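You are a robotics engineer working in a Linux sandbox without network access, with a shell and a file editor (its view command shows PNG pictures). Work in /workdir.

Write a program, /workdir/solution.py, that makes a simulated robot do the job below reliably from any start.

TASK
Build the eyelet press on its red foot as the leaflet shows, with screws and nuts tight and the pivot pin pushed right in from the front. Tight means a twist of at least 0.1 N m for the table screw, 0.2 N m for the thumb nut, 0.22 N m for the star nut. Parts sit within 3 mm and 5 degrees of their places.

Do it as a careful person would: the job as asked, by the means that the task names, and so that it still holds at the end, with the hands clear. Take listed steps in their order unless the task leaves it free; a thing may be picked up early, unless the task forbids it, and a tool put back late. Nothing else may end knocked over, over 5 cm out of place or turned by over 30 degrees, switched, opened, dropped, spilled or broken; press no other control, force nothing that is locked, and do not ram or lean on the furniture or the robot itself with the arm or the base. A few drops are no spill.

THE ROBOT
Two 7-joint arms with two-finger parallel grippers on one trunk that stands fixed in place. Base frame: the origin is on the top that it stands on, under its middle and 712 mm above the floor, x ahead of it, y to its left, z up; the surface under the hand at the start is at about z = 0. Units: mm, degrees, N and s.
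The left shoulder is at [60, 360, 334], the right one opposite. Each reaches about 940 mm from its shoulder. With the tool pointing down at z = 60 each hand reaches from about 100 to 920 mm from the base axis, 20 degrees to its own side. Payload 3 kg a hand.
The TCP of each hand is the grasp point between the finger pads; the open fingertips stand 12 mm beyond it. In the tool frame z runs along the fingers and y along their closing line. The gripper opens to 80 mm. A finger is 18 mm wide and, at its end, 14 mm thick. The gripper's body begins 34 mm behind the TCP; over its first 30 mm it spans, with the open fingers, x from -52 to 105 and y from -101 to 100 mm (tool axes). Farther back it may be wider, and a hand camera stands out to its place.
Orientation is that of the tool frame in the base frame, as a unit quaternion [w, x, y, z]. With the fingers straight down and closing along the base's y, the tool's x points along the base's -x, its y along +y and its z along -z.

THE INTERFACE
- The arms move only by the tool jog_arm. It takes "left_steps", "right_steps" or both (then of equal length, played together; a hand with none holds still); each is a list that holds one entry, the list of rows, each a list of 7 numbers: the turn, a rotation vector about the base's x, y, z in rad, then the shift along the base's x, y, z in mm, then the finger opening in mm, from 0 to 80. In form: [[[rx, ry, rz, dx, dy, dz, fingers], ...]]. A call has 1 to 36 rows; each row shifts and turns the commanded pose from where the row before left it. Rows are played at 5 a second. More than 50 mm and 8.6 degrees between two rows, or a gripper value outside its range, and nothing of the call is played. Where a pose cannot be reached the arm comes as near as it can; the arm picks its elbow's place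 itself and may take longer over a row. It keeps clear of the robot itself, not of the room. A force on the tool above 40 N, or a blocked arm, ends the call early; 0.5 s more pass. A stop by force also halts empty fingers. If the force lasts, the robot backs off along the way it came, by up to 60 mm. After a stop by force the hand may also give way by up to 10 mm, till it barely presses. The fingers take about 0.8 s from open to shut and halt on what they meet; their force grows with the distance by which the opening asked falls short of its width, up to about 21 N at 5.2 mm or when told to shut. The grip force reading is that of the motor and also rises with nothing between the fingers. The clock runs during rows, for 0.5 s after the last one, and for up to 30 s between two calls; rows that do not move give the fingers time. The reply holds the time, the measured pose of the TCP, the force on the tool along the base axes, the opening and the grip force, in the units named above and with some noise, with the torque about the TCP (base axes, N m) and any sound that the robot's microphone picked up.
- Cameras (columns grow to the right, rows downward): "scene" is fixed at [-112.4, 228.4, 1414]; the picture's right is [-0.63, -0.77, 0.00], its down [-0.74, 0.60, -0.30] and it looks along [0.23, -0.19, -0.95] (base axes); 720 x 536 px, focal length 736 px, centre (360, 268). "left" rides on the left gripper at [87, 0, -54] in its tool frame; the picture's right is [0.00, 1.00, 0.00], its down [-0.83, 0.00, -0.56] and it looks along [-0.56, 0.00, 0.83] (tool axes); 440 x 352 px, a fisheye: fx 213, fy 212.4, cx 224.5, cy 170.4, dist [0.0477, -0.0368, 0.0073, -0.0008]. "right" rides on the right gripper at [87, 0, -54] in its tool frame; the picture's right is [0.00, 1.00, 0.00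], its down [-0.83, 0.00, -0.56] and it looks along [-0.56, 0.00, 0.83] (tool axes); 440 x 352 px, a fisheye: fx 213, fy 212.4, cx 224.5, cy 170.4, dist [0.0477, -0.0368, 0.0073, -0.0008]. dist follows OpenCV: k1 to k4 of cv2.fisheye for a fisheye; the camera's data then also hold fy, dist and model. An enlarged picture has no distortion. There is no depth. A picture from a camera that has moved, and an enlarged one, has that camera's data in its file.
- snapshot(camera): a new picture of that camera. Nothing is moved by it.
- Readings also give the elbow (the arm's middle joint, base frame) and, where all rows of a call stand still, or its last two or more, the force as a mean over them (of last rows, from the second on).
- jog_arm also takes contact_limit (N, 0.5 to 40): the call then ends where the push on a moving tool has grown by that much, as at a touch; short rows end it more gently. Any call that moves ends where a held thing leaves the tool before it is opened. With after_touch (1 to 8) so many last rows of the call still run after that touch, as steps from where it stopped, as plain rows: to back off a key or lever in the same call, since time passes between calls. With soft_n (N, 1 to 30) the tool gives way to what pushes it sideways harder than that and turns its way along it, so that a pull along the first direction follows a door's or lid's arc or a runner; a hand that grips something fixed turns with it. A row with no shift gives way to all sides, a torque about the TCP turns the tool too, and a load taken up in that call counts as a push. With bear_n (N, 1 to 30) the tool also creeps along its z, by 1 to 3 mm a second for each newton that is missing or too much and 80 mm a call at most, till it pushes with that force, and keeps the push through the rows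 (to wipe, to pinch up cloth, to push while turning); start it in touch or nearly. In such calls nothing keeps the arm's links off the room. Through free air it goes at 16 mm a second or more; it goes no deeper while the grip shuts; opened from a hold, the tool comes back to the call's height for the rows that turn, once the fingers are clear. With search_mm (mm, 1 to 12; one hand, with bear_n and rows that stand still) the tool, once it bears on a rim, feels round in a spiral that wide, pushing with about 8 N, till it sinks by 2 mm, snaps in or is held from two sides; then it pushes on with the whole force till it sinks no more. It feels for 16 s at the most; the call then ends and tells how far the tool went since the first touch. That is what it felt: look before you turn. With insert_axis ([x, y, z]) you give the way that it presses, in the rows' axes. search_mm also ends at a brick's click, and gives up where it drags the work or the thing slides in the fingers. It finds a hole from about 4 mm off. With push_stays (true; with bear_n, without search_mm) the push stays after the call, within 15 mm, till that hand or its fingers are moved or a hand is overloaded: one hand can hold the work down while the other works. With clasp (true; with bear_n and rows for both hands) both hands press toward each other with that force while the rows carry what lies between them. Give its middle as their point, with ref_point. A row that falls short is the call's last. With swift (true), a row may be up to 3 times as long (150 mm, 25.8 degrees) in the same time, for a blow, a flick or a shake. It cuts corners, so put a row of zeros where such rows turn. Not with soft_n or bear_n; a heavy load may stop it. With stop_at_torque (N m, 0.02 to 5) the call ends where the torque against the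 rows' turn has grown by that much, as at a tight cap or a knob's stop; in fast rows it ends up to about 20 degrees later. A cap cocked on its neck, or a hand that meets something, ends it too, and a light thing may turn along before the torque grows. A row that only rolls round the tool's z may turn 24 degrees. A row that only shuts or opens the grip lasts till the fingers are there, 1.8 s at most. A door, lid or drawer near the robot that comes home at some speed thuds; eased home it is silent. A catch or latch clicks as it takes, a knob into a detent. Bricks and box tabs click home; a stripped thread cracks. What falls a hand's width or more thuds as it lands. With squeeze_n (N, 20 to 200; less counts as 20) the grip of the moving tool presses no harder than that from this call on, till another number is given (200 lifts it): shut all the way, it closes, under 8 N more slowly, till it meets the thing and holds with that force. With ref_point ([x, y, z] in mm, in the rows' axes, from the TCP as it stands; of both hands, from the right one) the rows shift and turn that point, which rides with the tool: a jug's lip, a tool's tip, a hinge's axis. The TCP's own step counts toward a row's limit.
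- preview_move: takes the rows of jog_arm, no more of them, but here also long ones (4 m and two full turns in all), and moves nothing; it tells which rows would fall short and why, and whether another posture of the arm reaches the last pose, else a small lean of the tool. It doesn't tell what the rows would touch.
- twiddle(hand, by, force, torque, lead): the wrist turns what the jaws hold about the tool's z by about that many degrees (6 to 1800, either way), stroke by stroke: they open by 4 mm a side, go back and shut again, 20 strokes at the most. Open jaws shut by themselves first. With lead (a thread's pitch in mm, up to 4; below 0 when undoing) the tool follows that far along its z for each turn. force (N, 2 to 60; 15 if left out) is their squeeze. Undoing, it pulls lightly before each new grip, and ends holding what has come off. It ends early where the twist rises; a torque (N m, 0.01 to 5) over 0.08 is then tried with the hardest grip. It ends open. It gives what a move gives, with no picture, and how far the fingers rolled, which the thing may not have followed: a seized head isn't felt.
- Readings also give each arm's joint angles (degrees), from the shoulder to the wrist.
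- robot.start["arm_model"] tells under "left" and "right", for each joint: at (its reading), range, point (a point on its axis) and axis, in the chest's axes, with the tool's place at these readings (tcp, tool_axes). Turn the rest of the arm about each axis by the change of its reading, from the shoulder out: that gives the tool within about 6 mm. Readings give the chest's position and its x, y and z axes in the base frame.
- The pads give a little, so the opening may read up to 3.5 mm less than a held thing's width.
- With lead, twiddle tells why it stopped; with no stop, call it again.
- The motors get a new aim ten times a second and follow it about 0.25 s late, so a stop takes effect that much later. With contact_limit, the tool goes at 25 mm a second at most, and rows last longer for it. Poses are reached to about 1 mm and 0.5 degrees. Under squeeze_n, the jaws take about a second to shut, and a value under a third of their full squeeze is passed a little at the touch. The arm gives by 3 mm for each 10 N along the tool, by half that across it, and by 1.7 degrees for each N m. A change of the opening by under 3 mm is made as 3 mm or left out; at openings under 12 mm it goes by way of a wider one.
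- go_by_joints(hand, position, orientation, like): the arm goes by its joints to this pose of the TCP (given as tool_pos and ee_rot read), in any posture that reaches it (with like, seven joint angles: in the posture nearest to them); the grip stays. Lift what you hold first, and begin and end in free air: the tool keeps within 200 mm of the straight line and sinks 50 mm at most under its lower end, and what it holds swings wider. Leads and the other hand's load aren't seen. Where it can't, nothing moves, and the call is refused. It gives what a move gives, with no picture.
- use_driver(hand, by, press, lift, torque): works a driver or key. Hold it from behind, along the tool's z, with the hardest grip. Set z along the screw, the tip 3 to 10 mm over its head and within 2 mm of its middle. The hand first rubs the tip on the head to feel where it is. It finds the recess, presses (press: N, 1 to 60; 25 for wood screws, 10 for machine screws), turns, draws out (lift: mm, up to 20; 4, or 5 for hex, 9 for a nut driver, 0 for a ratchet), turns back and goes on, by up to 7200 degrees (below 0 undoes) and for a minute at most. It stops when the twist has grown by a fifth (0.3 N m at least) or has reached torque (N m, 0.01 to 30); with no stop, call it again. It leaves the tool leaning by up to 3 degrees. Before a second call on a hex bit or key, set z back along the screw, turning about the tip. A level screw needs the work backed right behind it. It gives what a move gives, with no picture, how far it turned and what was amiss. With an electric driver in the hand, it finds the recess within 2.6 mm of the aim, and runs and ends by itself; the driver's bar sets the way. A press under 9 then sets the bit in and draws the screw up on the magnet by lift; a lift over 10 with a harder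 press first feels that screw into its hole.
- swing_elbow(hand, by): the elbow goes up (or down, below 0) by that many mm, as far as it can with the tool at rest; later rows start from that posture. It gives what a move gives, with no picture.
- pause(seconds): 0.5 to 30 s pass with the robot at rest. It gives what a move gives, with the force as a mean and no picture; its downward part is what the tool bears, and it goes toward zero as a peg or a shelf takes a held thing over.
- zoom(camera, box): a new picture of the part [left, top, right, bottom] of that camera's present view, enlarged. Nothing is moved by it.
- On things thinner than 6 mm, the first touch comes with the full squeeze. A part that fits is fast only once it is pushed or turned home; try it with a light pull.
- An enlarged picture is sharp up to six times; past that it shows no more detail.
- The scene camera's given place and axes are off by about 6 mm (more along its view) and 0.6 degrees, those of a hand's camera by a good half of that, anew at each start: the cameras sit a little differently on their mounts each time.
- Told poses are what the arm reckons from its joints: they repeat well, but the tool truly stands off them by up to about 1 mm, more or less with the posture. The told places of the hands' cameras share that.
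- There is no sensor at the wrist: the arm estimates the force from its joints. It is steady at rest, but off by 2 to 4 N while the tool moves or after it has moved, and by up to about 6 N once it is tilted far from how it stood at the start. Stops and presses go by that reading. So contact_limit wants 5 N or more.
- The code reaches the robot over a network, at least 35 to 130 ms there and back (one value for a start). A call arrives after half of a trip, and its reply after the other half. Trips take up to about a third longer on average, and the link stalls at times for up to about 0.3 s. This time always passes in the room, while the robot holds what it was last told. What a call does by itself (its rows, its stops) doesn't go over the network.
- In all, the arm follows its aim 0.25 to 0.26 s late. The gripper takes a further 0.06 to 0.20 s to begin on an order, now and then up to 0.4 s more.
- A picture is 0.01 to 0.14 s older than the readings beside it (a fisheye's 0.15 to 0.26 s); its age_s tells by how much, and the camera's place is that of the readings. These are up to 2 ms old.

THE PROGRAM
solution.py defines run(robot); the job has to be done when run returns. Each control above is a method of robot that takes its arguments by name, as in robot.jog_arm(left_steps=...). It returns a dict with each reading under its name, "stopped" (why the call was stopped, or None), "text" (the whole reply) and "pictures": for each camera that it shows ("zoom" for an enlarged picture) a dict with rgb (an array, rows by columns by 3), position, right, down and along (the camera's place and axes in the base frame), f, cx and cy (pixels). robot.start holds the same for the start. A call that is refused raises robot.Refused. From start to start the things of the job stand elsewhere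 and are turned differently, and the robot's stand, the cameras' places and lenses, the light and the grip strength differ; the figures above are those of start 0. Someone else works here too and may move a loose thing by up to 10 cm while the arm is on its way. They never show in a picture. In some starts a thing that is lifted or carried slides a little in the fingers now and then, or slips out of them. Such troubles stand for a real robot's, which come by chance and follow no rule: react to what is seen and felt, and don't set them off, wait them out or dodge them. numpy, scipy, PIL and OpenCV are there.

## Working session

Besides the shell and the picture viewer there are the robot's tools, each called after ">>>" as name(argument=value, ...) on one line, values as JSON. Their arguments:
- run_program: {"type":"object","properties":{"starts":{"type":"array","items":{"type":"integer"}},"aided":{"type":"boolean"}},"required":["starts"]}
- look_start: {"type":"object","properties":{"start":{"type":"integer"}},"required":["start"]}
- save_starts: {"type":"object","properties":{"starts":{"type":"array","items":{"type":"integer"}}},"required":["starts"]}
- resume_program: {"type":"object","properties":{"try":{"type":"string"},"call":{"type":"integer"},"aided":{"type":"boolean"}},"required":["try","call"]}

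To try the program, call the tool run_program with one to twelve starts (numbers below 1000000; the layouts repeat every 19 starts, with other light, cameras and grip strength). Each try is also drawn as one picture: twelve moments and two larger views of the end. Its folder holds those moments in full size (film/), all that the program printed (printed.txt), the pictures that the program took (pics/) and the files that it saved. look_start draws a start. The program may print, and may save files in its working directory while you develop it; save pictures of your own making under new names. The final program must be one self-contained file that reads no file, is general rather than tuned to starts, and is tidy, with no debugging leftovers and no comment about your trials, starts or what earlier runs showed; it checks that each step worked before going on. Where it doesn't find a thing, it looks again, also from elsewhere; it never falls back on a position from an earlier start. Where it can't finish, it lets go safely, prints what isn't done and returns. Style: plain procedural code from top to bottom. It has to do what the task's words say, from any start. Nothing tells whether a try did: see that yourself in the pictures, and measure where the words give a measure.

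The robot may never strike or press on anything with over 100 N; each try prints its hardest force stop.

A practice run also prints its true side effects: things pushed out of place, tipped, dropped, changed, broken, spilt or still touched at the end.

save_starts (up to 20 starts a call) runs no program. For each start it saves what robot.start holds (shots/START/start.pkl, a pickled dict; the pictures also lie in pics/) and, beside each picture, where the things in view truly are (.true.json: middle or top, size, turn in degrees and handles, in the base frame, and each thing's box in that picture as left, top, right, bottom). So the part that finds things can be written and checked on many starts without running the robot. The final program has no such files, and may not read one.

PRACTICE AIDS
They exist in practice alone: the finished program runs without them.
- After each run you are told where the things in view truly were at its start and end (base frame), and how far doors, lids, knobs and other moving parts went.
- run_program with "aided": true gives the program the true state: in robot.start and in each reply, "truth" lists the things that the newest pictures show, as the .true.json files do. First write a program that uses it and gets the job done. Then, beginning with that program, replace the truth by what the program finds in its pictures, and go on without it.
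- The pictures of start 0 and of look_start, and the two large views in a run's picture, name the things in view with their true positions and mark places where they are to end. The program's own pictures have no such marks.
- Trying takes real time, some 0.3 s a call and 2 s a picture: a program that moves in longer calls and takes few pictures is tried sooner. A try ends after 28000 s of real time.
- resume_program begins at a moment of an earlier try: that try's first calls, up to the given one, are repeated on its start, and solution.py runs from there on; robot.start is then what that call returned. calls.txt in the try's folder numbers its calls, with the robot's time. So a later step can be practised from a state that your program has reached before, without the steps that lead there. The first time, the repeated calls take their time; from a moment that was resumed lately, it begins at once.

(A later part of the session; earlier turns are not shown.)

>>> run_program(starts=[38,39,43,45,50,54,55,48])

```text
start 38: the program ran to its end; ended at 967 s after 670 calls; force stops 0; side effects: ep anvil is still touched; picture: runs/036_start38/film.png
truly, at the start (base frame, mm): press table middle [210.0, 265.0, 4.0], turned 10.0 degrees; eyelet anvil middle [362.0, -200.0, 17.0], turned 131.0 degrees; edge guide middle [218.0, 109.0, 9.0], turned 87.0 degrees; spacer tube middle [340.0, 147.0, 30.0], turned 178.0 degrees; press arm middle [91.0, 177.0, 39.0], turned 126.0 degrees; clamp collar middle [397.0, 121.0, 4.0], turned -113.0 degrees; return spring middle [450.0, 143.0, 13.0], turned 111.0 degrees; press ram middle [413.0, -403.0, 52.0], turned -84.0 degrees; press lever middle [306.0, -518.0, 11.0], turned 23.0 degrees; pivot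 pin middle [317.0, -410.0, 20.0], turned -84.0 degrees; table screw middle [399.0, -258.0, 19.0], turned -84.0 degrees; table screw middle [403.0, -301.0, 19.0], turned -84.0 degrees; thumb nut middle [187.0, -267.0, 8.0], turned -87.0 degrees; star nut middle [186.0, -352.0, 8.0], turned -65.0 degrees; desk fan plug middle [685.0, 130.0, 160.0], turned -90.0 degrees; desk fan vanes middle [414.0, 344.0, 265.0], turned to 0.0 degrees (shut 0.0, open 180.0)
truly, at the end (base frame, mm): press table middle [334.0, -34.0, 24.0], turned 91.0 degrees; eyelet anvil middle [334.0, -35.0, 35.0], turned 131.0 degrees; edge guide middle [218.0, 109.0, 9.0], turned 87.0 degrees; spacer tube middle [340.0, 147.0, 30.0], turned 178.0 degrees; press arm middle [91.0, 177.0, 39.0], turned 126.0 degrees; clamp collar middle [397.0, 121.0, 4.0], turned -113.0 degrees; return spring middle [450.0, 143.0, 13.0], turned 111.0 degrees; press ram middle [413.0, -403.0, 52.0], turned -84.0 degrees; press lever middle [306.0, -518.0, 11.0], turned 23.0 degrees; pivot pin middle [317.0, -410.0, 20.0], turned -84.0 degrees; table screw middle [334.0, -7.0, 21.0], turned 55.0 degrees; table screw middle [334.0, -63.0, 21.0], turned 125.0 degrees; thumb nut middle [187.0, -267.0, 8.0], turned -87.0 degrees; star nut middle [186.0, -352.0, 8.0], turned -65.0 degrees; cross screwdriver middle [202.0, -129.0, 15.0], turned -95.0 degrees; leaflet middle [571.0, -147.0, 133.0], turned -94.0 degrees
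truly, parts that move: desk fan vanes turns from 0 (shut) to 180 (open) degrees: 0 at the start, 0 to 0 on the way, 0 at the end; desk fan speed dial turns from 0 (shut) to 120 (open) degrees: 0 at the start, 0 to 0 on the way, 0 at the end
FAILED ^^^^^^^^^^^^^^^^^^^^^^^^^^^^^^^^^^
TypeError: advance() got an unexpected keyword argument 'soft_n'

start 39: the program ran to its end; ended at 578 s after 521 calls; force stops 4, the hardest at 45 N; side effects: ep screw1 is still touched; picture: runs/036_start39/film.png
truly, at the start (base frame, mm): press table middle [183.0, 279.0, 4.0], turned 168.0 degrees; eyelet anvil middle [299.0, -261.0, 25.0], turned -23.0 degrees; edge guide middle [135.0, 164.0, 9.0], turned 122.0 degrees; spacer tube middle [544.0, 240.0, 30.0], turned -148.0 degrees; press arm middle [370.0, 187.0, 39.0], turned -69.0 degrees; clamp collar middle [262.0, 365.0, 4.0], turned 90.0 degrees; return spring middle [281.0, 176.0, 13.0], turned -3.0 degrees; press ram middle [396.0, -317.0, 52.0], turned -90.0 degrees; press lever middle [522.0, -330.0, 11.0], turned -156.0 degrees; pivot pin middle [300.0, -315.0, 20.0], turned -90.0 degrees; table screw middle [396.0, -172.0, 19.0], turned -90.0 degrees; table screw middle [396.0, -215.0, 19.0], turned -90.0 degrees; thumb nut middle [156.0, -116.0, 8.0], turned -33.0 degrees; star nut middle [218.0, -268.0, 8.0], turned -53.0 degrees; desk fan vanes middle [414.0, 443.0, 265.0], turned to 0.0 degrees (shut 0.0, open 180.0); desk fan plug middle [685.0, 230.0, 160.0], turned -90.0 degrees
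truly, at the end (base frame, mm): press table middle [335.0, 65.0, 24.0], turned 90.0 degrees; eyelet anvil middle [299.0, -261.0, 25.0], turned -23.0 degrees; edge guide middle [135.0, 164.0, 9.0], turned 122.0 degrees; spacer tube middle [544.0, 240.0, 30.0], turned -148.0 degrees; press arm middle [371.0, 187.0, 39.0], turned -69.0 degrees; clamp collar middle [262.0, 365.0, 4.0], turned 90.0 degrees; return spring middle [269.0, 222.0, 13.0], turned 19.0 degrees; press ram middle [396.0, -317.0, 52.0], turned -90.0 degrees; press lever middle [522.0, -330.0, 11.0], turned -156.0 degrees; pivot pin middle [300.0, -315.0, 20.0], turned -90.0 degrees; table screw middle [334.0, 93.0, 27.0], turned 121.0 degrees; table screw middle [339.0, 42.0, 48.0], turned -150.0 degrees; thumb nut middle [156.0, -116.0, 8.0], turned -33.0 degrees; star nut middle [218.0, -268.0, 8.0], turned -53.0 degrees; cross screwdriver middle [255.0, 32.0, 15.0], turned -86.0 degrees; leaflet middle [541.0, -19.0, 133.0], turned -92.0 degrees
truly, parts that move: desk fan vanes turns from 0 (shut) to 180 (open) degrees: 0 at the start, 0 to 0 on the way, 0 at the end; desk fan speed dial turns from 0 (shut) to 120 (open) degrees: 0 at the start, 0 to 0 on the way, 0 at the end
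table: the right arm was stopped on its way
screw2: the left hand was stopped: stopped in row 10 (left hand): the held thing left the tool; the commanded pose is now the measured one
screw2: the hand met something while lining up
screw2: the left hand was stopped: stopped in row 4 (left hand): the force on the tool passed its limit at 40 N (the readings are from after the stop); the commanded pose is now the measured one
screw2: the hand met something while lining up
screw2: the hand met something while lining up
screw2: the screw2 did not go home
gave up on the screw2
FAILED 1, in persist
    raise Trouble(f'gave up on the {name}')
<run_path>.Trouble: gave up on the screw2

start 43: the program ran to its end; ended at 3133 s after 2511 calls; force stops 0; side effects: fan was pushed out of place; picture: runs/036_start43/film.png
truly, at the start (base frame, mm): press table middle [133.0, 80.0, 4.0], turned -38.0 degrees; eyelet anvil middle [163.0, -253.0, 17.0], turned 130.0 degrees; edge guide middle [264.0, 71.0, 9.0], turned -4.0 degrees; spacer tube middle [360.0, 115.0, 30.0], turned -166.0 degrees; press arm middle [281.0, 250.0, 39.0], turned -88.0 degrees; clamp collar middle [160.0, 268.0, 4.0], turned -99.0 degrees; return spring middle [217.0, 253.0, 13.0], turned 66.0 degrees; press ram middle [408.0, -413.0, 52.0], turned -93.0 degrees; press lever middle [406.0, -141.0, 11.0], turned 92.0 degrees; pivot pin middle [312.0, -405.0, 20.0], turned -93.0 degrees; table screw middle [416.0, -269.0, 19.0], turned -93.0 degrees; table screw middle [414.0, -312.0, 19.0], turned -93.0 degrees; thumb nut middle [228.0, -227.0, 8.0], turned 34.0 degrees; star nut middle [224.0, -362.0, 8.0], turned -82.0 degrees; desk fan vanes middle [414.0, 344.0, 265.0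], turned to 0.0 degrees (shut 0.0, open 180.0); desk fan plug middle [685.0, 130.0, 160.0], turned -90.0 degrees
truly, at the end (base frame, mm): press table middle [334.0, -35.0, 24.0], turned -90.0 degrees; eyelet anvil middle [334.0, -36.0, 25.0], turned 145.0 degrees; edge guide middle [335.0, -94.0, 29.0], turned -91.0 degrees; spacer tube middle [334.0, -152.0, 50.0], turned 1.0 degrees; press arm middle [335.0, -93.0, 118.0], turned -90.0 degrees; clamp collar middle [160.0, 268.0, 4.0], turned -99.0 degrees; return spring middle [334.0, -34.0, 111.0], turned 50.0 degrees; press ram middle [335.0, -35.0, 90.0], turned -165.0 degrees; press lever middle [335.0, -24.0, 141.0], turned -90.0 degrees; pivot pin middle [334.0, -83.0, 143.0], turned -90.0 degrees; table screw middle [334.0, -7.0, 21.0], turned -11.0 degrees; table screw middle [334.0, -63.0, 21.0], turned 5.0 degrees; thumb nut middle [334.0, -98.0, 38.0], turned -118.0 degrees; star nut middle [334.0, -152.0, 118.0], turned 31.0 degrees
truly, parts that move: desk fan vanes turns from 0 (shut) to 180 (open) degrees: 0 at the start, -5.4 to 0.8 on the way, -5.4 at the end; desk fan speed dial turns from 0 (shut) to 120 (open) degrees: 0 at the start, 0 to 0 on the way, 0 at the end
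collar: the collar is not where it was
collar: the collar is not where it was
collar: the collar is not where it was
collar: the collar is not where it was
collar: the collar is not where it was
collar: the collar is not where it was
gave up on the collar
ram: the left hand fell short
pin: the left hand fell short
pin: the pin is not in its seat
pin: no way to take the pin
pin: no way to take the pin
pin: no way to take the pin
pin: no way to take the pin
gave up on the pin
FAILED 1941, in persist
    raise Trouble(f'gave up on the {name}')
<run_path>.Trouble: gave up on the pin

start 45: the program ran to its end; ended at 2408 s after 1560 calls; force stops 0; side effects: none; picture: runs/036_start45/film.png
truly, at the start (base frame, mm): press table middle [306.0, 123.0, 4.0], turned -97.0 degrees; eyelet anvil middle [437.0, -103.0, 17.0], turned 62.0 degrees; edge guide middle [462.0, 155.0, 9.0], turned -172.0 degrees; spacer tube middle [151.0, 104.0, 30.0], turned 9.0 degrees; press arm middle [385.0, 107.0, 39.0], turned 101.0 degrees; clamp collar middle [217.0, 121.0, 4.0], turned -144.0 degrees; return spring middle [185.0, 238.0, 13.0], turned 52.0 degrees; press ram middle [422.0, -403.0, 52.0], turned -85.0 degrees; press lever middle [454.0, -466.0, 11.0], turned 8.0 degrees; pivot pin middle [326.0, -409.0, 20.0], turned -85.0 degrees; table screw middle [409.0, -259.0, 19.0], turned -85.0 degrees; table screw middle [413.0, -301.0, 19.0], turned -85.0 degrees; thumb nut middle [109.0, -228.0, 8.0], turned -93.0 degrees; star nut middle [218.0, -350.0, 8.0], turned -94.0 degrees; desk fan plug middle [685.0, 130.0, 160.0], turned -90.0 degrees; desk fan vanes middle [414.0, 344.0, 265.0], turned to 0.0 degrees (shut 0.0, open 180.0)
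truly, at the end (base frame, mm): press table middle [334.0, -35.0, 24.0], turned -89.0 degrees; eyelet anvil middle [334.0, -35.0, 25.0], turned 2.0 degrees; edge guide middle [335.0, -93.0, 29.0], turned -90.0 degrees; spacer tube middle [334.0, -152.0, 50.0], turned 0.0 degrees; press arm middle [334.0, -94.0, 119.0], turned -90.0 degrees; clamp collar middle [334.0, -153.0, 106.0], turned 4.0 degrees; return spring middle [335.0, -36.0, 115.0], turned 34.0 degrees; press ram middle [334.0, -36.0, 94.0], turned -35.0 degrees; press lever middle [334.0, -26.0, 145.0], turned -90.0 degrees; pivot pin middle [333.0, -86.0, 145.0], turned -90.0 degrees; table screw middle [334.0, -7.0, 21.0], turned 140.0 degrees; table screw middle [334.0, -63.0, 21.0], turned 176.0 degrees; thumb nut middle [334.0, -98.0, 39.0], turned 78.0 degrees; star nut middle [334.0, -152.0, 118.0], turned -87.0 degrees; desk fan vanes middle [414.0, 344.0, 265.0], turned to 0.0 degrees (shut 0.0, open 180.0)
truly, parts that move: desk fan vanes turns from 0 (shut) to 180 (open) degrees: 0 at the start, 0 to 0 on the way, 0 at the end; desk fan speed dial turns from 0 (shut) to 120 (open) degrees: 0 at the start, 0 to 0 on the way, 0 at the end
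table: the table is not where it was
DONE

start 50: the program ran to its end; ended at 832 s after 843 calls; force stops 0; side effects: none; picture: runs/036_start50/film.png
truly, at the start (base frame, mm): press table middle [274.0, 81.0, 4.0], turned -4.0 degrees; eyelet anvil middle [302.0, -508.0, 17.0], turned 62.0 degrees; edge guide middle [281.0, 237.0, 9.0], turned -80.0 degrees; spacer tube middle [81.0, 209.0, 30.0], turned -149.0 degrees; press arm middle [379.0, 93.0, 39.0], turned 102.0 degrees; clamp collar middle [163.0, 113.0, 4.0], turned 30.0 degrees; return spring middle [260.0, 355.0, 13.0], turned 70.0 degrees; press ram middle [396.0, -417.0, 52.0], turned -90.0 degrees; press lever middle [449.0, -453.0, 11.0], turned -88.0 degrees; pivot pin middle [300.0, -414.0, 20.0], turned -90.0 degrees; table screw middle [396.0, -272.0, 19.0], turned -90.0 degrees; table screw middle [396.0, -315.0, 19.0], turned -90.0 degrees; thumb nut middle [201.0, -249.0, 8.0], turned 68.0 degrees; star nut middle [177.0, -354.0, 8.0], turned -103.0 degrees; desk fan plug middle [685.0, 130.0, 160.0], turned -90.0 degrees; leaflet middle [582.0, -174.0, 133.0], turned -93.0 degrees
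truly, at the end (base frame, mm): press table middle [333.0, -35.0, 24.0], turned 91.0 degrees; eyelet anvil middle [302.0, -508.0, 17.0], turned 62.0 degrees; edge guide middle [281.0, 237.0, 9.0], turned -80.0 degrees; spacer tube middle [81.0, 209.0, 30.0], turned -149.0 degrees; press arm middle [379.0, 93.0, 39.0], turned 102.0 degrees; clamp collar middle [163.0, 113.0, 4.0], turned 30.0 degrees; return spring middle [260.0, 355.0, 13.0], turned 70.0 degrees; press ram middle [396.0, -417.0, 52.0], turned -90.0 degrees; press lever middle [449.0, -453.0, 11.0], turned -88.0 degrees; pivot pin middle [300.0, -414.0, 20.0], turned -90.0 degrees; table screw middle [334.0, -7.0, 27.0], turned -31.0 degrees; table screw middle [334.0, -63.0, 21.0], turned 82.0 degrees; thumb nut middle [201.0, -249.0, 8.0], turned 68.0 degrees; star nut middle [177.0, -354.0, 8.0], turned -103.0 degrees; desk fan vanes middle [414.0, 344.0, 265.0], turned to 0.0 degrees (shut 0.0, open 180.0)
truly, parts that move: desk fan vanes turns from 0 (shut) to 180 (open) degrees: 0 at the start, 0 to 0 on the way, 0 at the end; desk fan speed dial turns from 0 (shut) to 120 (open) degrees: 0 at the start, 0 to 0 on the way, 0 at the end
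screw1: no way to turn the screw1
screw1: no way to turn the screw1
screw1: no way to turn the screw1
screw1: no way to turn the screw1
screw1: no way to turn the screw1
screw1: no way to turn the screw1
gave up on the screw1
FAILED 1, in persist
    raise Trouble(f'gave up on the {name}')
<run_path>.Trouble: gave up on the screw1

start 54: the program ran to its end; ended at 4470 s after 6257 calls; force stops 2, the hardest at 57 N; side effects: ep lever is still touched; picture: runs/036_start54/film.png
truly, at the start (base frame, mm): press table middle [323.0, 282.0, 4.0], turned 124.0 degrees; eyelet anvil middle [428.0, 77.0, 17.0], turned 112.0 degrees; edge guide middle [224.0, 393.0, 9.0], turned -141.0 degrees; spacer tube middle [239.0, 264.0, 30.0], turned 70.0 degrees; press arm middle [464.0, 346.0, 39.0], turned 13.0 degrees; clamp collar middle [83.0, 468.0, 4.0], turned -74.0 degrees; return spring middle [211.0, 324.0, 13.0], turned -15.0 degrees; press ram middle [413.0, -220.0, 52.0], turned -87.0 degrees; press lever middle [307.0, -88.0, 16.0], turned 121.0 degrees; pivot pin middle [317.0, -224.0, 20.0], turned -87.0 degrees; table screw middle [404.0, -76.0, 19.0], turned -87.0 degrees; table screw middle [406.0, -119.0, 19.0], turned -87.0 degrees; thumb nut middle [265.0, 12.0, 8.0], turned -84.0 degrees; star nut middle [159.0, -151.0, 8.0], turned -98.0 degrees; desk fan vanes middle [414.0, 544.0, 265.0], turned to 0.0 degrees (shut 0.0, open 180.0); leaflet middle [573.0, 9.0, 133.0], turned -85.0 degrees
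truly, at the end (base frame, mm): press table middle [334.0, 165.0, 24.0], turned -88.0 degrees; eyelet anvil middle [423.0, 35.0, 9.0], turned 144.0 degrees; edge guide middle [244.0, 445.0, 9.0], turned -139.0 degrees; spacer tube middle [334.0, 48.0, 50.0], turned 90.0 degrees; press arm middle [334.0, 107.0, 118.0], turned -90.0 degrees; clamp collar middle [83.0, 468.0, 4.0], turned -74.0 degrees; return spring middle [334.0, 166.0, 111.0], turned 95.0 degrees; press ram middle [334.0, 165.0, 90.0], turned -134.0 degrees; press lever middle [335.0, 174.0, 164.0], turned -90.0 degrees; pivot pin middle [316.0, -224.0, 20.0], turned -87.0 degrees; thumb nut middle [334.0, 102.0, 38.0], turned -85.0 degrees; star nut middle [334.0, 48.0, 118.0], turned -29.0 degrees; cross screwdriver middle [210.0, 77.0, 15.0], turned -89.0 degrees; leaflet middle [573.0, 9.0, 133.0], turned -85.0 degrees; desk fan vanes middle [440.0, 555.0, 265.0], turned to -4.7 degrees (shut 0.0, open 180.0); parts holder middle [356.0, -152.0, 18.0], turned -87.0 degrees
truly, parts that move: desk fan vanes turns from 0 (shut) to 180 (open) degrees: 0 at the start, -4.7 to 0 on the way, -4.7 at the end; desk fan speed dial turns from 0 (shut) to 120 (open) degrees: 0 at the start, 0 to 0 on the way, 0 at the end
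anvil: the anvil is not where it was
anvil: not found: anvil
anvil: not found: anvil
anvil: not found: anvil
anvil: not found: anvil
anvil: not found: anvil
gave up on the anvil
guide: the left hand was stopped: stopped in row 17 (left hand): the arm was blocked; the commanded pose is now the measured one
guide: the guide did not slide along
guide: not found: anvil
guide: not found: anvil
guide: not found: anvil
guide: not found: anvil
gave up on the guide
collar: the collar is not where it was
collar: not found: anvil
collar: the collar is not where it was
collar: the collar is not where it was
collar: not found: anvil
collar: not found: anvil
gave up on the collar
lever: the right hand was stopped: stopped in row 6 (right hand): the held thing left the tool; the commanded pose is now the measured one
lever: not found: anvil, lever
lever: not found: lever
lever: not found: anvil, lever
lever: not found: anvil
FAILED ^^^^^^^^^^^^^^^^^^^^^^^^^^^^^^^^^^
TypeError: advance() got an unexpected keyword argument 'soft_n'

start 55: the program ran to its end; ended at 1769 s after 1276 calls; force stops 0; side effects: ep guide is still touched; picture: runs/036_start55/film.png
truly, at the start (base frame, mm): press table middle [241.0, -116.0, 4.0], turned -55.0 degrees; eyelet anvil middle [498.0, -593.0, 17.0], turned -86.0 degrees; edge guide middle [504.0, -76.0, 9.0], turned -111.0 degrees; spacer tube middle [268.0, 25.0, 30.0], turned 171.0 degrees; press arm middle [399.0, -79.0, 39.0], turned -90.0 degrees; return spring middle [147.0, -3.0, 13.0], turned -71.0 degrees; press ram middle [413.0, -630.0, 52.0], turned -88.0 degrees; press lever middle [47.0, -617.0, 11.0], turned 46.0 degrees; pivot pin middle [317.0, -631.0, 20.0], turned -88.0 degrees; table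 screw middle [409.0, -485.0, 19.0], turned -88.0 degrees; table screw middle [410.0, -528.0, 19.0], turned -88.0 degrees; thumb nut middle [316.0, -424.0, 8.0], turned -76.0 degrees; star nut middle [160.0, -457.0, 8.0], turned -54.0 degrees; desk fan vanes middle [414.0, 144.0, 265.0], turned to 0.0 degrees (shut 0.0, open 180.0); desk fan plug middle [685.0, -70.0, 160.0], turned -90.0 degrees; parts holder middle [359.0, -560.0, 18.0], turned -88.0 degrees
truly, at the end (base frame, mm): press table middle [334.0, -236.0, 24.0], turned 91.0 degrees; eyelet anvil middle [334.0, -235.0, 25.0], turned 95.0 degrees; edge guide middle [334.0, -293.0, 37.0], turned -90.0 degrees; spacer tube middle [268.0, 25.0, 30.0], turned 171.0 degrees; press arm middle [399.0, -79.0, 39.0], turned -90.0 degrees; return spring middle [147.0, -3.0, 13.0], turned -71.0 degrees; press ram middle [413.0, -630.0, 52.0], turned -88.0 degrees; press lever middle [47.0, -617.0, 11.0], turned 46.0 degrees; pivot pin middle [317.0, -631.0, 20.0], turned -88.0 degrees; table screw middle [334.0, -207.0, 21.0], turned -85.0 degrees; table screw middle [334.0, -263.0, 21.0], turned -60.0 degrees; thumb nut middle [316.0, -424.0, 8.0], turned -76.0 degrees; star nut middle [160.0, -457.0, 8.0], turned -54.0 degrees; cross screwdriver middle [216.0, -279.0, 15.0], turned -83.0 degrees; leaflet middle [573.0, -338.0, 133.0], turned -89.0 degrees; parts holder middle [359.0, -560.0, 18.0], turned -88.0 degrees
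truly, parts that move: desk fan vanes turns from 0 (shut) to 180 (open) degrees: 0 at the start, 0 to 0 on the way, 0 at the end; desk fan speed dial turns from 0 (shut) to 120 (open) degrees: 0 at the start, 0 to 0 on the way, 0 at the end
screw1: the left hand was stopped: stopped in row 8 (left hand): the arm was blocked; the commanded pose is now the measured one
screw1: the left hand was stopped: stopped in row 13 (left hand): the arm was blocked; the commanded pose is now the measured one
screw1: the tip of the driver is not to be seen
screw1: the tip of the driver is not to be seen
driver: the left hand fell short
driver: the left hand fell short
FAILED ^^^^^^^^^^^^^^^^^^^^^^^^^^^^^^^^^^
TypeError: advance() got an unexpected keyword argument 'soft_n'

start 48: the program ran to its end; ended at 2619 s after 1677 calls; force stops 4, the hardest at 40 N; side effects: none; picture: runs/036_start48/film.png
truly, at the start (base frame, mm): press table middle [274.0, 164.0, 4.0], turned -12.0 degrees; eyelet anvil middle [246.0, -388.0, 17.0], turned -93.0 degrees; edge guide middle [85.0, 208.0, 9.0], turned 176.0 degrees; spacer tube middle [520.0, 257.0, 30.0], turned -174.0 degrees; press arm middle [418.0, 186.0, 39.0], turned -88.0 degrees; clamp collar middle [227.0, 251.0, 4.0], turned 116.0 degrees; return spring middle [188.0, 167.0, 13.0], turned -95.0 degrees; press ram middle [390.0, -288.0, 52.0], turned -97.0 degrees; press lever middle [533.0, -342.0, 11.0], turned 172.0 degrees; pivot pin middle [295.0, -274.0, 20.0], turned -97.0 degrees; table screw middle [408.0, -144.0, 19.0], turned -97.0 degrees; table screw middle [403.0, -187.0, 19.0], turned -97.0 degrees; thumb nut middle [117.0, -54.0, 8.0], turned -81.0 degrees; star nut middle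 [203.0, -278.0, 8.0], turned -41.0 degrees; desk fan vanes middle [414.0, 443.0, 265.0], turned to 0.0 degrees (shut 0.0, open 180.0); leaflet middle [579.0, -64.0, 133.0], turned -87.0 degrees
truly, at the end (base frame, mm): press table middle [335.0, 65.0, 24.0], turned 90.0 degrees; eyelet anvil middle [334.0, 65.0, 25.0], turned -33.0 degrees; edge guide middle [333.0, 6.0, 29.0], turned -90.0 degrees; spacer tube middle [334.0, -52.0, 50.0], turned 179.0 degrees; press arm middle [334.0, 6.0, 119.0], turned -91.0 degrees; clamp collar middle [334.0, -53.0, 106.0], turned -109.0 degrees; return spring middle [335.0, 65.0, 115.0], turned -5.0 degrees; press ram middle [335.0, 64.0, 94.0], turned -106.0 degrees; press lever middle [335.0, 74.0, 145.0], turned -90.0 degrees; pivot pin middle [334.0, 14.0, 145.0], turned -91.0 degrees; table screw middle [334.0, 93.0, 21.0], turned 77.0 degrees; table screw middle [334.0, 37.0, 21.0], turned -110.0 degrees; thumb nut middle [334.0, 2.0, 38.0], turned -108.0 degrees; star nut middle [334.0, -52.0, 118.0], turned -20.0 degrees; desk fan vanes middle [414.0, 443.0, 265.0], turned to 0.0 degrees (shut 0.0, open 180.0)
truly, parts that move: desk fan vanes turns from 0 (shut) to 180 (open) degrees: 0 at the start, 0 to 0 on the way, 0 at the end; desk fan speed dial turns from 0 (shut) to 120 (open) degrees: 0 at the start, 0 to 0 on the way, 0 at the end
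screw2: the screw2 did not go down its thread
guide: the guide is not where it was
DONE
```

```bash
cd /workdir && wc -l dev/*.py && cat mk.sh res.sh lg.sh && cat dev/head.py dev/geo.py dev/kin.py
```

```text
     2 dev/blob.py
    46 dev/body.py
    10 dev/data.py
    74 dev/debug.py
   149 dev/drive.py
    28 dev/e1.py
    22 dev/e10.py
    34 dev/e11.py
    33 dev/e2.py
    38 dev/e3.py
    29 dev/e4.py
    16 dev/e5.py
    13 dev/e6.py
    14 dev/e7.py
    16 dev/e8.py
    96 dev/e9.py
   137 dev/find.py
   112 dev/fit.py
    26 dev/geo.py
   183 dev/grasp.py
   264 dev/handle.py
    21 dev/head.py
    63 dev/io.py
   239 dev/job.py
    80 dev/kin.py
    89 dev/mod.py
    58 dev/off.py
    25 dev/offl.py
    15 dev/offsee.py
    62 dev/parts.py
   177 dev/plan.py
   120 dev/see.py
    10 dev/showshots.py
     1 dev/step.py
   149 dev/survey.py
     8 dev/t1.py
    18 dev/t2.py
    11 dev/watch.py
    75 dev/xlib.py
    44 dev/y.py
  2607 total
#!/bin/bash
# usage: mk.sh extra...   (modules appended after the final ones)
cd /workdir/dev
out=/workdir/solution.py; : > $out
first=1
for m in head geo kin mod parts fit see body io plan find survey grasp handle drive job "$@"; do
  [ -f $m.py ] || continue
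  [ $first = 1 ] || printf '\n\n' >> $out
  first=0; cat $m.py >> $out
done
python -c "exec(open('$out').read(),{'open':lambda *a:None})" && wc -l $out
#!/bin/bash
# usage: res.sh RUN MARK module   -> builds solution.py that resumes from that mark
cd /workdir
python - "$1" "$2" <<'P'
import pickle,sys,glob,zlib,base64
r=glob.glob(f'runs/{sys.argv[1]}*')[0];d=pickle.load(open(r+'/dump.pkl','rb'))
m=[x for x in d['marks'] if x[0]==sys.argv[2]][-1]
open('dev/blob.py','w').write('FIRST_CALL = %d\nBLOB = %r\n'%(m[1],base64.b64encode(zlib.compress(pickle.dumps(m[2])))))
print('try',r[5:],'call',m[1])
P
./mk.sh debug blob $3
#!/bin/bash
# usage: lg.sh RUN [from-regex]
f=$(ls -d /workdir/runs/$1* | head -1)/log.txt
sed -n "/${2:-.}/,\$p" $f | grep -v "^  File\|^    " | sed -E 's/\[\[0 \([^]]*\)\]( \[[^]]*\])*\]/<goals>/; s/ +/ /g; s/\[ /[/g; s/ cpu 0\.[0-9]$//; s/\(the readings are from after the stop\); the commanded pose is now the measured one//; s/-0\.0([ )])/0\1/g; s/ 0\.0([ )])/ 0\1/g' | cut -c1-${W:-230}
"""Builds the eyelet press on its foot, step by step as the leaflet shows. Units: mm, degrees, N."""
from itertools import combinations, product

import cv2
import numpy as np
from scipy.optimize import least_squares
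from scipy.sparse.csgraph import dijkstra
from scipy.spatial import cKDTree
from scipy.spatial.transform import Rotation

HANDS = ('left', 'right')
OTHER = {'left': 'right', 'right': 'left'}
state = {}


class Trouble(Exception):
    """A step did not work."""


class Blocked(Trouble):
    """An arm could not go the way that was planned."""
def frame(at=(0, 0, 0), yaw=0., tilt=0., roll=0.):
    """A pose: turned about z by yaw, then about its own y by tilt and its own x by roll."""
    pose = np.eye(4)
    pose[:3, :3] = Rotation.from_euler('ZYX', [yaw, tilt, roll], degrees=True).as_matrix()
    pose[:3, 3] = at
    return pose


def nudge(step):
    """The pose that shifts by step[:3] (mm) and turns by the rotation vector step[3:] (degrees)."""
    pose = np.eye(4)
    pose[:3, :3] = cv2.Rodrigues(np.radians(np.array(step[3:], float)))[0]
    pose[:3, 3] = step[:3]
    return pose


def inv(pose):
    return np.linalg.inv(pose)


def carry(pose, points):
    return np.asarray(points, float) @ pose[:3, :3].T + pose[:3, 3]


def yaw_of(pose):
    return np.degrees(np.arctan2(pose[1, 0], pose[0, 0]))
SHOULDER = {'left': np.array([60., 360., 334.]), 'right': np.array([60., -360., 334.])}
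MIRROR = {'left': np.array([-1., 1, -1, 1, -1, 1, -1]), 'right': np.ones(7)}
JOINT_RANGE = np.array([[-164., 164], [-99, 99], [-164, 164], [6, 174], [-164, 164], [-33, 179], [-209, 119]])
UPPER, FORE, CRANK, WRIST, HAND = 316., 384., 82.5, 88., 207.


def dot(a, b):
    return (a * b).sum(-1)


def unit(v):
    return v / (np.linalg.norm(v, axis=-1, keepdims=True) + 1e-12)


def spin(v, axis, angle):
    """Turns vectors that stand square to the axis about it (rad)."""
    return v * np.cos(angle)[..., None] + np.cross(axis, v) * np.sin(angle)[..., None]


def angle_about(axis, a, b):
    return np.arctan2(dot(axis, np.cross(a, b)), dot(a, b))


def forward(hand, joints):
    """Tool poses (n, 4, 4) and the arm's skeleton for rows of joint angles."""
    q = np.radians(np.atleast_2d(joints) * MIRROR[hand]).T
    up = np.tile([0., 0, 1], (q.shape[1], 1))
    axis2 = spin(np.tile([0., 1, 0], (q.shape[1], 1)), up, q[0])
    upper = spin(up, axis2, q[1])
    axis4 = spin(axis2, upper, q[2])
    fore = spin(upper, axis4, q[3])
    axis6 = spin(axis4, fore, q[4])
    z = spin(fore, axis6, q[5])
    back = np.cross(axis6, z)
    x = spin(back, z, q[6])
    top = SHOULDER[hand] + UPPER * upper
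    elbow = top + CRANK * np.cross(axis4, upper)
    root = elbow - CRANK * np.cross(axis4, fore)
    wrist = root + FORE * fore
    knuckle = wrist - WRIST * back
    poses = np.tile(np.eye(4), (len(z), 1, 1))
    poses[:, :3] = np.stack([x, np.cross(z, x), z, knuckle + HAND * z], -1)
    return poses, dict(top=top, elbow=elbow, root=root, wrist=wrist, knuckle=knuckle,
                       axis2=axis2, axis4=axis4, axis6=axis6, upper=upper, fore=fore)


def inverse(hand, pose, last=np.arange(-207., 119, 4)):
    """All elbow-up postures that reach the pose, one or two for each angle of the last joint."""
    z = np.tile(pose[:3, 2], (len(last), 1))
    back = spin(np.tile(pose[:3, 0], (len(last), 1)), z, -np.radians(last) * MIRROR[hand][6])
    axis6 = np.cross(z, back)
    reach = pose[:3, 3] - HAND * z + WRIST * back - SHOULDER[hand]
    d = np.linalg.norm(reach, axis=1)
    n = reach / d[:, None]
    a, b = np.hypot(UPPER, CRANK), np.hypot(FORE, CRANK)
    found = []
    with np.errstate(invalid='ignore', divide='ignore'):
        alpha = np.arccos((a * a + d * d - b * b) / (2 * a * d)) + np.arctan2(CRANK, UPPER)
        beta = np.arccos((b * b + d * d - a * a) / (2 * b * d)) + np.arctan2(CRANK, FORE)
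        across = axis6 - n * dot(n, axis6)[:, None]
        swivel = np.arccos(dot(n, axis6) / np.tan(beta) / np.linalg.norm(across, axis=1))
        for side in (1, -1):
            out = spin(unit(across), n, side * swivel)
            upper = n * np.cos(alpha)[:, None] + out * np.sin(alpha)[:, None]
            fore = n * np.cos(beta)[:, None] - out * np.sin(beta)[:, None]
            axis4 = np.cross(out, n)
            for flip in (1, -1):
                q1 = np.arctan2(flip * upper[:, 1], flip * upper[:, 0])
                axis2 = np.stack([-np.sin(q1), np.cos(q1), 0 * q1], -1)
                q6 = (angle_about(axis6, fore, z) + 1.) % (2 * np.pi) - 1.
                q = np.stack([q1, flip * np.arccos(upper[:, 2]), angle_about(upper, axis2, axis4), alpha + beta,
                              angle_about(fore, axis4, axis6), q6, q1], -1)
                q = np.degrees(q) * MIRROR[hand]
                q[:, 6] = last
                found.append(q[(joint_room(q) > 0) & (out[:, 2] > 0)])
    return np.concatenate(found)


def joint_room(q):
    return np.minimum(q - JOINT_RANGE[:, 0], JOINT_RANGE[:, 1] - q).min(-1)
```

```bash
cd /workdir && cat dev/handle.py
```

```text
def pictures(camera, point, *radii):
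    return [view for view in (look(camera, point, radius) for radius in radii) if view]


def regard(camera, name, pose):
    """A close picture of a thing, in a list that is empty if the camera doesn't have it in view."""
    ball = ball_round(carry(pose, model_of(name)['skin']))
    return pictures(camera, ball[:3], max(50, ball[3] + 15))


def close_views(name, pose):
    """Pictures of a place from two sides, taken by a free hand from as near as it gets."""
    views = []
    for hand in sorted(HANDS, key=lambda hand: np.linalg.norm(SHOULDER[hand] - pose[:3, 3])):
        for height, yaw in product((130, 220), (0, 120, 240)):
            if len(views) < 2 and hand not in state['held']:
                park(OTHER[hand])
                if visit(hand, frame(pose[:3, 3] + height * UP, yaw) @ FLIP):
                    views += regard(hand, name, pose)
    return views


def confirm(name, views, spread=(3, .2, .01, 2)):
    """Sets a thing's pose by the views if they bear it out. Gives None if it isn't in sight."""
    if not views:
        return None
    pose, score, sight = settle(name, state['things'][name], views, spread)
    if score > .25 and sight > .1:
        state['things'][name] = pose
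        return True
    return False if sight > .3 else None


def seen_shift(hand, base, point):
    """How the hand's camera sees a standing thing shifted from its noted pose, near a point on it."""
    pose = state['things'][base]
    return settle(base, pose, pictures(hand, point, 50) + regard(hand, base, pose), (1, .1, .01, .3))[0] @ inv(pose)


def go_to_top(plan):
    hand, other = plan['hand'], OTHER[plan['hand']]
    state['tried'] = hand, plan['place'] @ plan['grip']
    if np.abs(plan['wait'] - read(other, 'joint angles')).max() > 10:
        try:
            travel(other, plan['wait'])
        except Trouble:
            park(hand)
            travel(other, plan['wait'])
    travel(hand, plan['joints'])
    state['plans'][hand] = plan
    careful(hand, plan['top'], 2)


def careful(hand, target, rest=0, limit=10):
    """Moves the tool along a straight line on which it should meet nothing."""
    stopped = glide(hand, target, 5, rest, contact_limit=limit)
    if stopped:
        raise Blocked(f'the {hand} hand was stopped: {stopped}')
    if not alike(tool(hand), target, 4, 3):
        raise Blocked(f'the {hand} hand fell short')


def go_in(plan, bend):
    for pose in [*plan['corners'], bend]:
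        careful(plan['hand'], pose, 2)


def go_out(plan):
    for pose in [*plan['corners'], plan['top']]:
        careful(plan['hand'], pose, 2, 15)


def advance(hand, way, distance, limit=7):
    """Moves the tool along a direction till it touches, by that distance at the most."""
    count = int(np.ceil(max(distance, 1) / 2))
    return jog(hand, [[0, 0, 0, *way * distance / count]] * count + [STILL], contact_limit=limit)


def holder(name):
    return next((hand for hand, (held, _) in state['held'].items() if held == name), None)


def fit_hold(hand, views, spread):
    """How the thing sits in the fingers, as the views show it, and the score. The spread's z is the way down."""
    name, hold = state['held'][hand]
    pose = tool(hand)
    plumb = pose @ frame(tilt=np.degrees(np.arctan2(-pose[2, 0], -pose[2, 2])))
    seen, score, _ = settle(name, pose @ hold, views, spread, about=plumb)
    return inv(pose) @ seen, score


def see_hold(hand, views, spread=(1, .4, .1, .3, .5, .5)):
    state['held'][hand] = state['held'][hand][0], fit_hold(hand, views, spread)[0]


def slipped_out(hand):
    return hand in state['held'] and abs(read(hand, 'width') - state['width'][hand]) > 5


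def check_hold(hand, more=()):
    """Makes sure that the thing is still held, and sees whether it has slid."""
    name, hold = state['held'][hand]
    if slipped_out(hand):
        raise Trouble(f'the {name} has left the fingers')
    views = regard(hand, name, tool(hand) @ hold) + list(more)
    slid, score = fit_hold(hand, views, (.7, .3, 6, .3, 2.5, .3))
    if not alike(slid, hold, 1.2, 2) and score > fit_hold(hand, views, (.5, .3, .2, .3, .5, .3))[1] + .06:
        log('SLID', name, pp(slid @ inv(hold)))
        state['held'][hand] = name, slid
    return views


def come_over(name, plan):
    """Takes the hand to just above the thing, looking at it on the way; gives how far it is from where it was noted."""
    hand, before = plan['hand'], state['things'][name]
    go_to_top(plan)
    views = regard(hand, name, before)
    there = confirm(name, views) is not False
    if there:
        go_in(plan, state['things'][name] @ inv(before) @ plan['bend'])
        close = regard(hand, name, state['things'][name])
        there = confirm(name, close)
    if not there:
        del state['things'][name]
        raise Trouble(f'the {name} is not where it was')
    if name in LYING:
        confirm(name, views + close, (1.5, 2, 1, 1))
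    shift = state['things'][name] @ inv(before)
    line_up(hand, shift @ plan['bend'], .6)
    return shift


def take(name, plan):
    """Picks the thing up and lifts it to where the arm can travel."""
    hand = plan['hand']
    set_fingers(hand, plan['width'] + PLAY)
    shift = come_over(name, plan)
    target = shift @ plan['place'] @ plan['grip']
    advance(hand, -UP, tool(hand)[2, 3] - target[2, 3])
    if not alike(tool(hand), target, 2.5, 2):
        raise Trouble(f'the fingers met something at the {name}')
    set_fingers(hand, 0)
    if abs(read(hand, 'width') + 1 - plan['width']) > 3.5:
        set_fingers(hand, plan['width'] + PLAY)
        raise Trouble(f'the fingers missed the {name}')
    off = inv(tool(hand)) @ target
    state['held'][hand] = name, frame(off[:3, 3] * [1, 0, 1], tilt=np.degrees(off[0, 2])) @ inv(plan['grip'])
    state['width'][hand] = float(read(hand, 'width'))
    state['origins'][name] = state['things'].pop(name)
    state['homes'].setdefault(name, state['origins'][name])
    see_hold(hand, regard(hand, name, state['origins'][name]))
    careful(hand, shift @ plan['bend'], limit=25)
    go_out(plan)


def bring(hand, goals, moves=(LEVEL,), rise=25.):
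    """Carries the held thing to the given height over one of the goals; gives the plan."""
    name, hold = state['held'][hand]
    plan = reach(hand, name, goals, inv(hold), state['width'][hand], scenes_for(hand, state['things']), moves, rise, spare=2)
    if not plan:
        raise Trouble(f'no way to set the {name} down as it is held')
    go_to_top(plan)
    check_hold(hand)
    go_in(plan, plan['bend'] @ hold @ inv(state['held'][hand][1]))
    return plan


def let_go(hand):
    name, hold = state['held'].pop(hand)
    state['things'][name] = tool(hand) @ hold
    set_fingers(hand, min(80., state['width'][hand] + 1 + PLAY))


def withdraw(plan, name):
    """Takes the open hand away and gives its pictures of the thing from the way."""
    hand = plan['hand']
    careful(hand, raised(tool(hand), plan['bend'][2, 3] - tool(hand)[2, 3]), 2, 15)
    views = regard(hand, name, state['things'][name])
    go_out(plan)
    return views + regard(hand, name, state['things'][name])


def set_down(hand, goals):
    """Stands the held thing on the top, at one of the goals."""
    plan, name = bring(hand, goals), state['held'][hand][0]
    advance(hand, -UP, (tool(hand) @ state['held'][hand][1] - plan['place'])[2, 3] + 3, 6)
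    let_go(hand)
    state['things'][name][2, 3] = plan['place'][2, 3]
    if confirm(name, withdraw(plan, name)) is False:
        raise Trouble(f'the {name} did not stay where it was put')


def slide(name, plan):
    """Draws a flat thing along the top, with the shut fingertips pressing on it."""
    hand, way = plan['hand'], plan['place'][:3, 0]
    set_fingers(hand, 0)
    target = come_over(name, plan) @ plan['place'] @ plan['grip']
    advance(hand, -UP, (tool(hand) - target)[2, 3] + 1, 6)
    if not alike(tool(hand), target, 3.5, 2):
        raise Blocked(f'the fingertips did not get onto the {name}')
    start, pressing = tool(hand), dict(bear_n=8, insert_axis=[0, 0, -1])
    jog(hand, [STILL] * 4, **pressing)
    jog(hand, [[0, 0, 0, *way * plan['length'] / 25]] * 25, **pressing)
    state['things'][name] = frame((tool(hand) - start)[:3, 3] * [1, 1, 0]) @ state['things'][name]
    careful(hand, raised(tool(hand), 30), 2, 20)
    there = confirm(name, regard(hand, name, state['things'][name]), (8, .2, .01, 15))
    careful(hand, plan['bend'], limit=15)
    go_out(plan)
    if not there:
        del state['things'][name]
        raise Trouble(f'the {name} did not slide along')


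def plan_aside(name, things, limit, serves=bool):
    """A way to lift the thing to a free place that serves or, if that is much easier, to slide it; or None."""
    goals, lifting = free_places(name, things) if name in UPRIGHT else [], None
    for _ in range(5):
        plan = goals and plan_move(name, things, goals, limit=limit)
        if not plan or serves({**things, name: plan['goal']}):
            lifting = plan
            break
        goals = [row for row in goals if not any(alike(row[1], pose, 1, 1) for _, pose in equals(name, plan['goal']))]
    return name in PATCHES and plan_slide(name, things, plan['total'] - 15 if plan else limit) or lifting


def set_aside(name, limit, serves=bool):
    """Gets the thing to where there is more room, if that can be done within the limit of cost."""
    plan = plan_aside(name, state['things'], limit, serves)
    if plan and 'length' in plan:
        slide(name, plan)
    elif plan:
        take(name, plan)
        set_down(plan['hand'], [(0, plan['goal']), *[(cost + 30, place) for cost, place in free_places(name, state['things'])]])
    return bool(plan)


def make_room(name, goals, limit, serves):
    """Sets aside a part that keeps the hands from this thing or from its goal, if there is one."""
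    things = state['things']
    own = cKDTree(np.concatenate([points_of({name: pose}) for _, pose in [(0, things[name]), *goals[:1]]]))
    near = {other: own.query(points_of({other: pose}))[0].min() for other, pose in without(things, name, *state['placed']).items()
            if other in SEATS and other in UPRIGHT}
    for count in (1, 2):
        for first, *more in combinations(sorted((other for other in near if near[other] < 120), key=near.get)[:4], count):
            def freed(layout):
                return serves(without(layout, *more)) or plan_aside(name, without(layout, *more), limit, serves)
            if freed(without(things, first)) and set_aside(first, limit, freed):
                return True
    return False


def fetch(name, goals, moves=(LEVEL,), rise=25., suits=None):
    """Takes the thing so that it can be set down at one of the goals; gives the hand. Easy ways come first."""
    for limit in (36, 55, 90):
        def plan_for(things):
            return plan_move(name, things, goals, moves, rise, suits, limit)
        for _ in range(4):
            plan = plan_for(state['things'])
            if plan:
                take(name, plan)
                return plan['hand']
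            if not (set_aside(name, limit, plan_for) or limit > 36 and make_room(name, goals, limit, plan_for)):
                break
    raise Trouble(f'no way to take the {name}')
```

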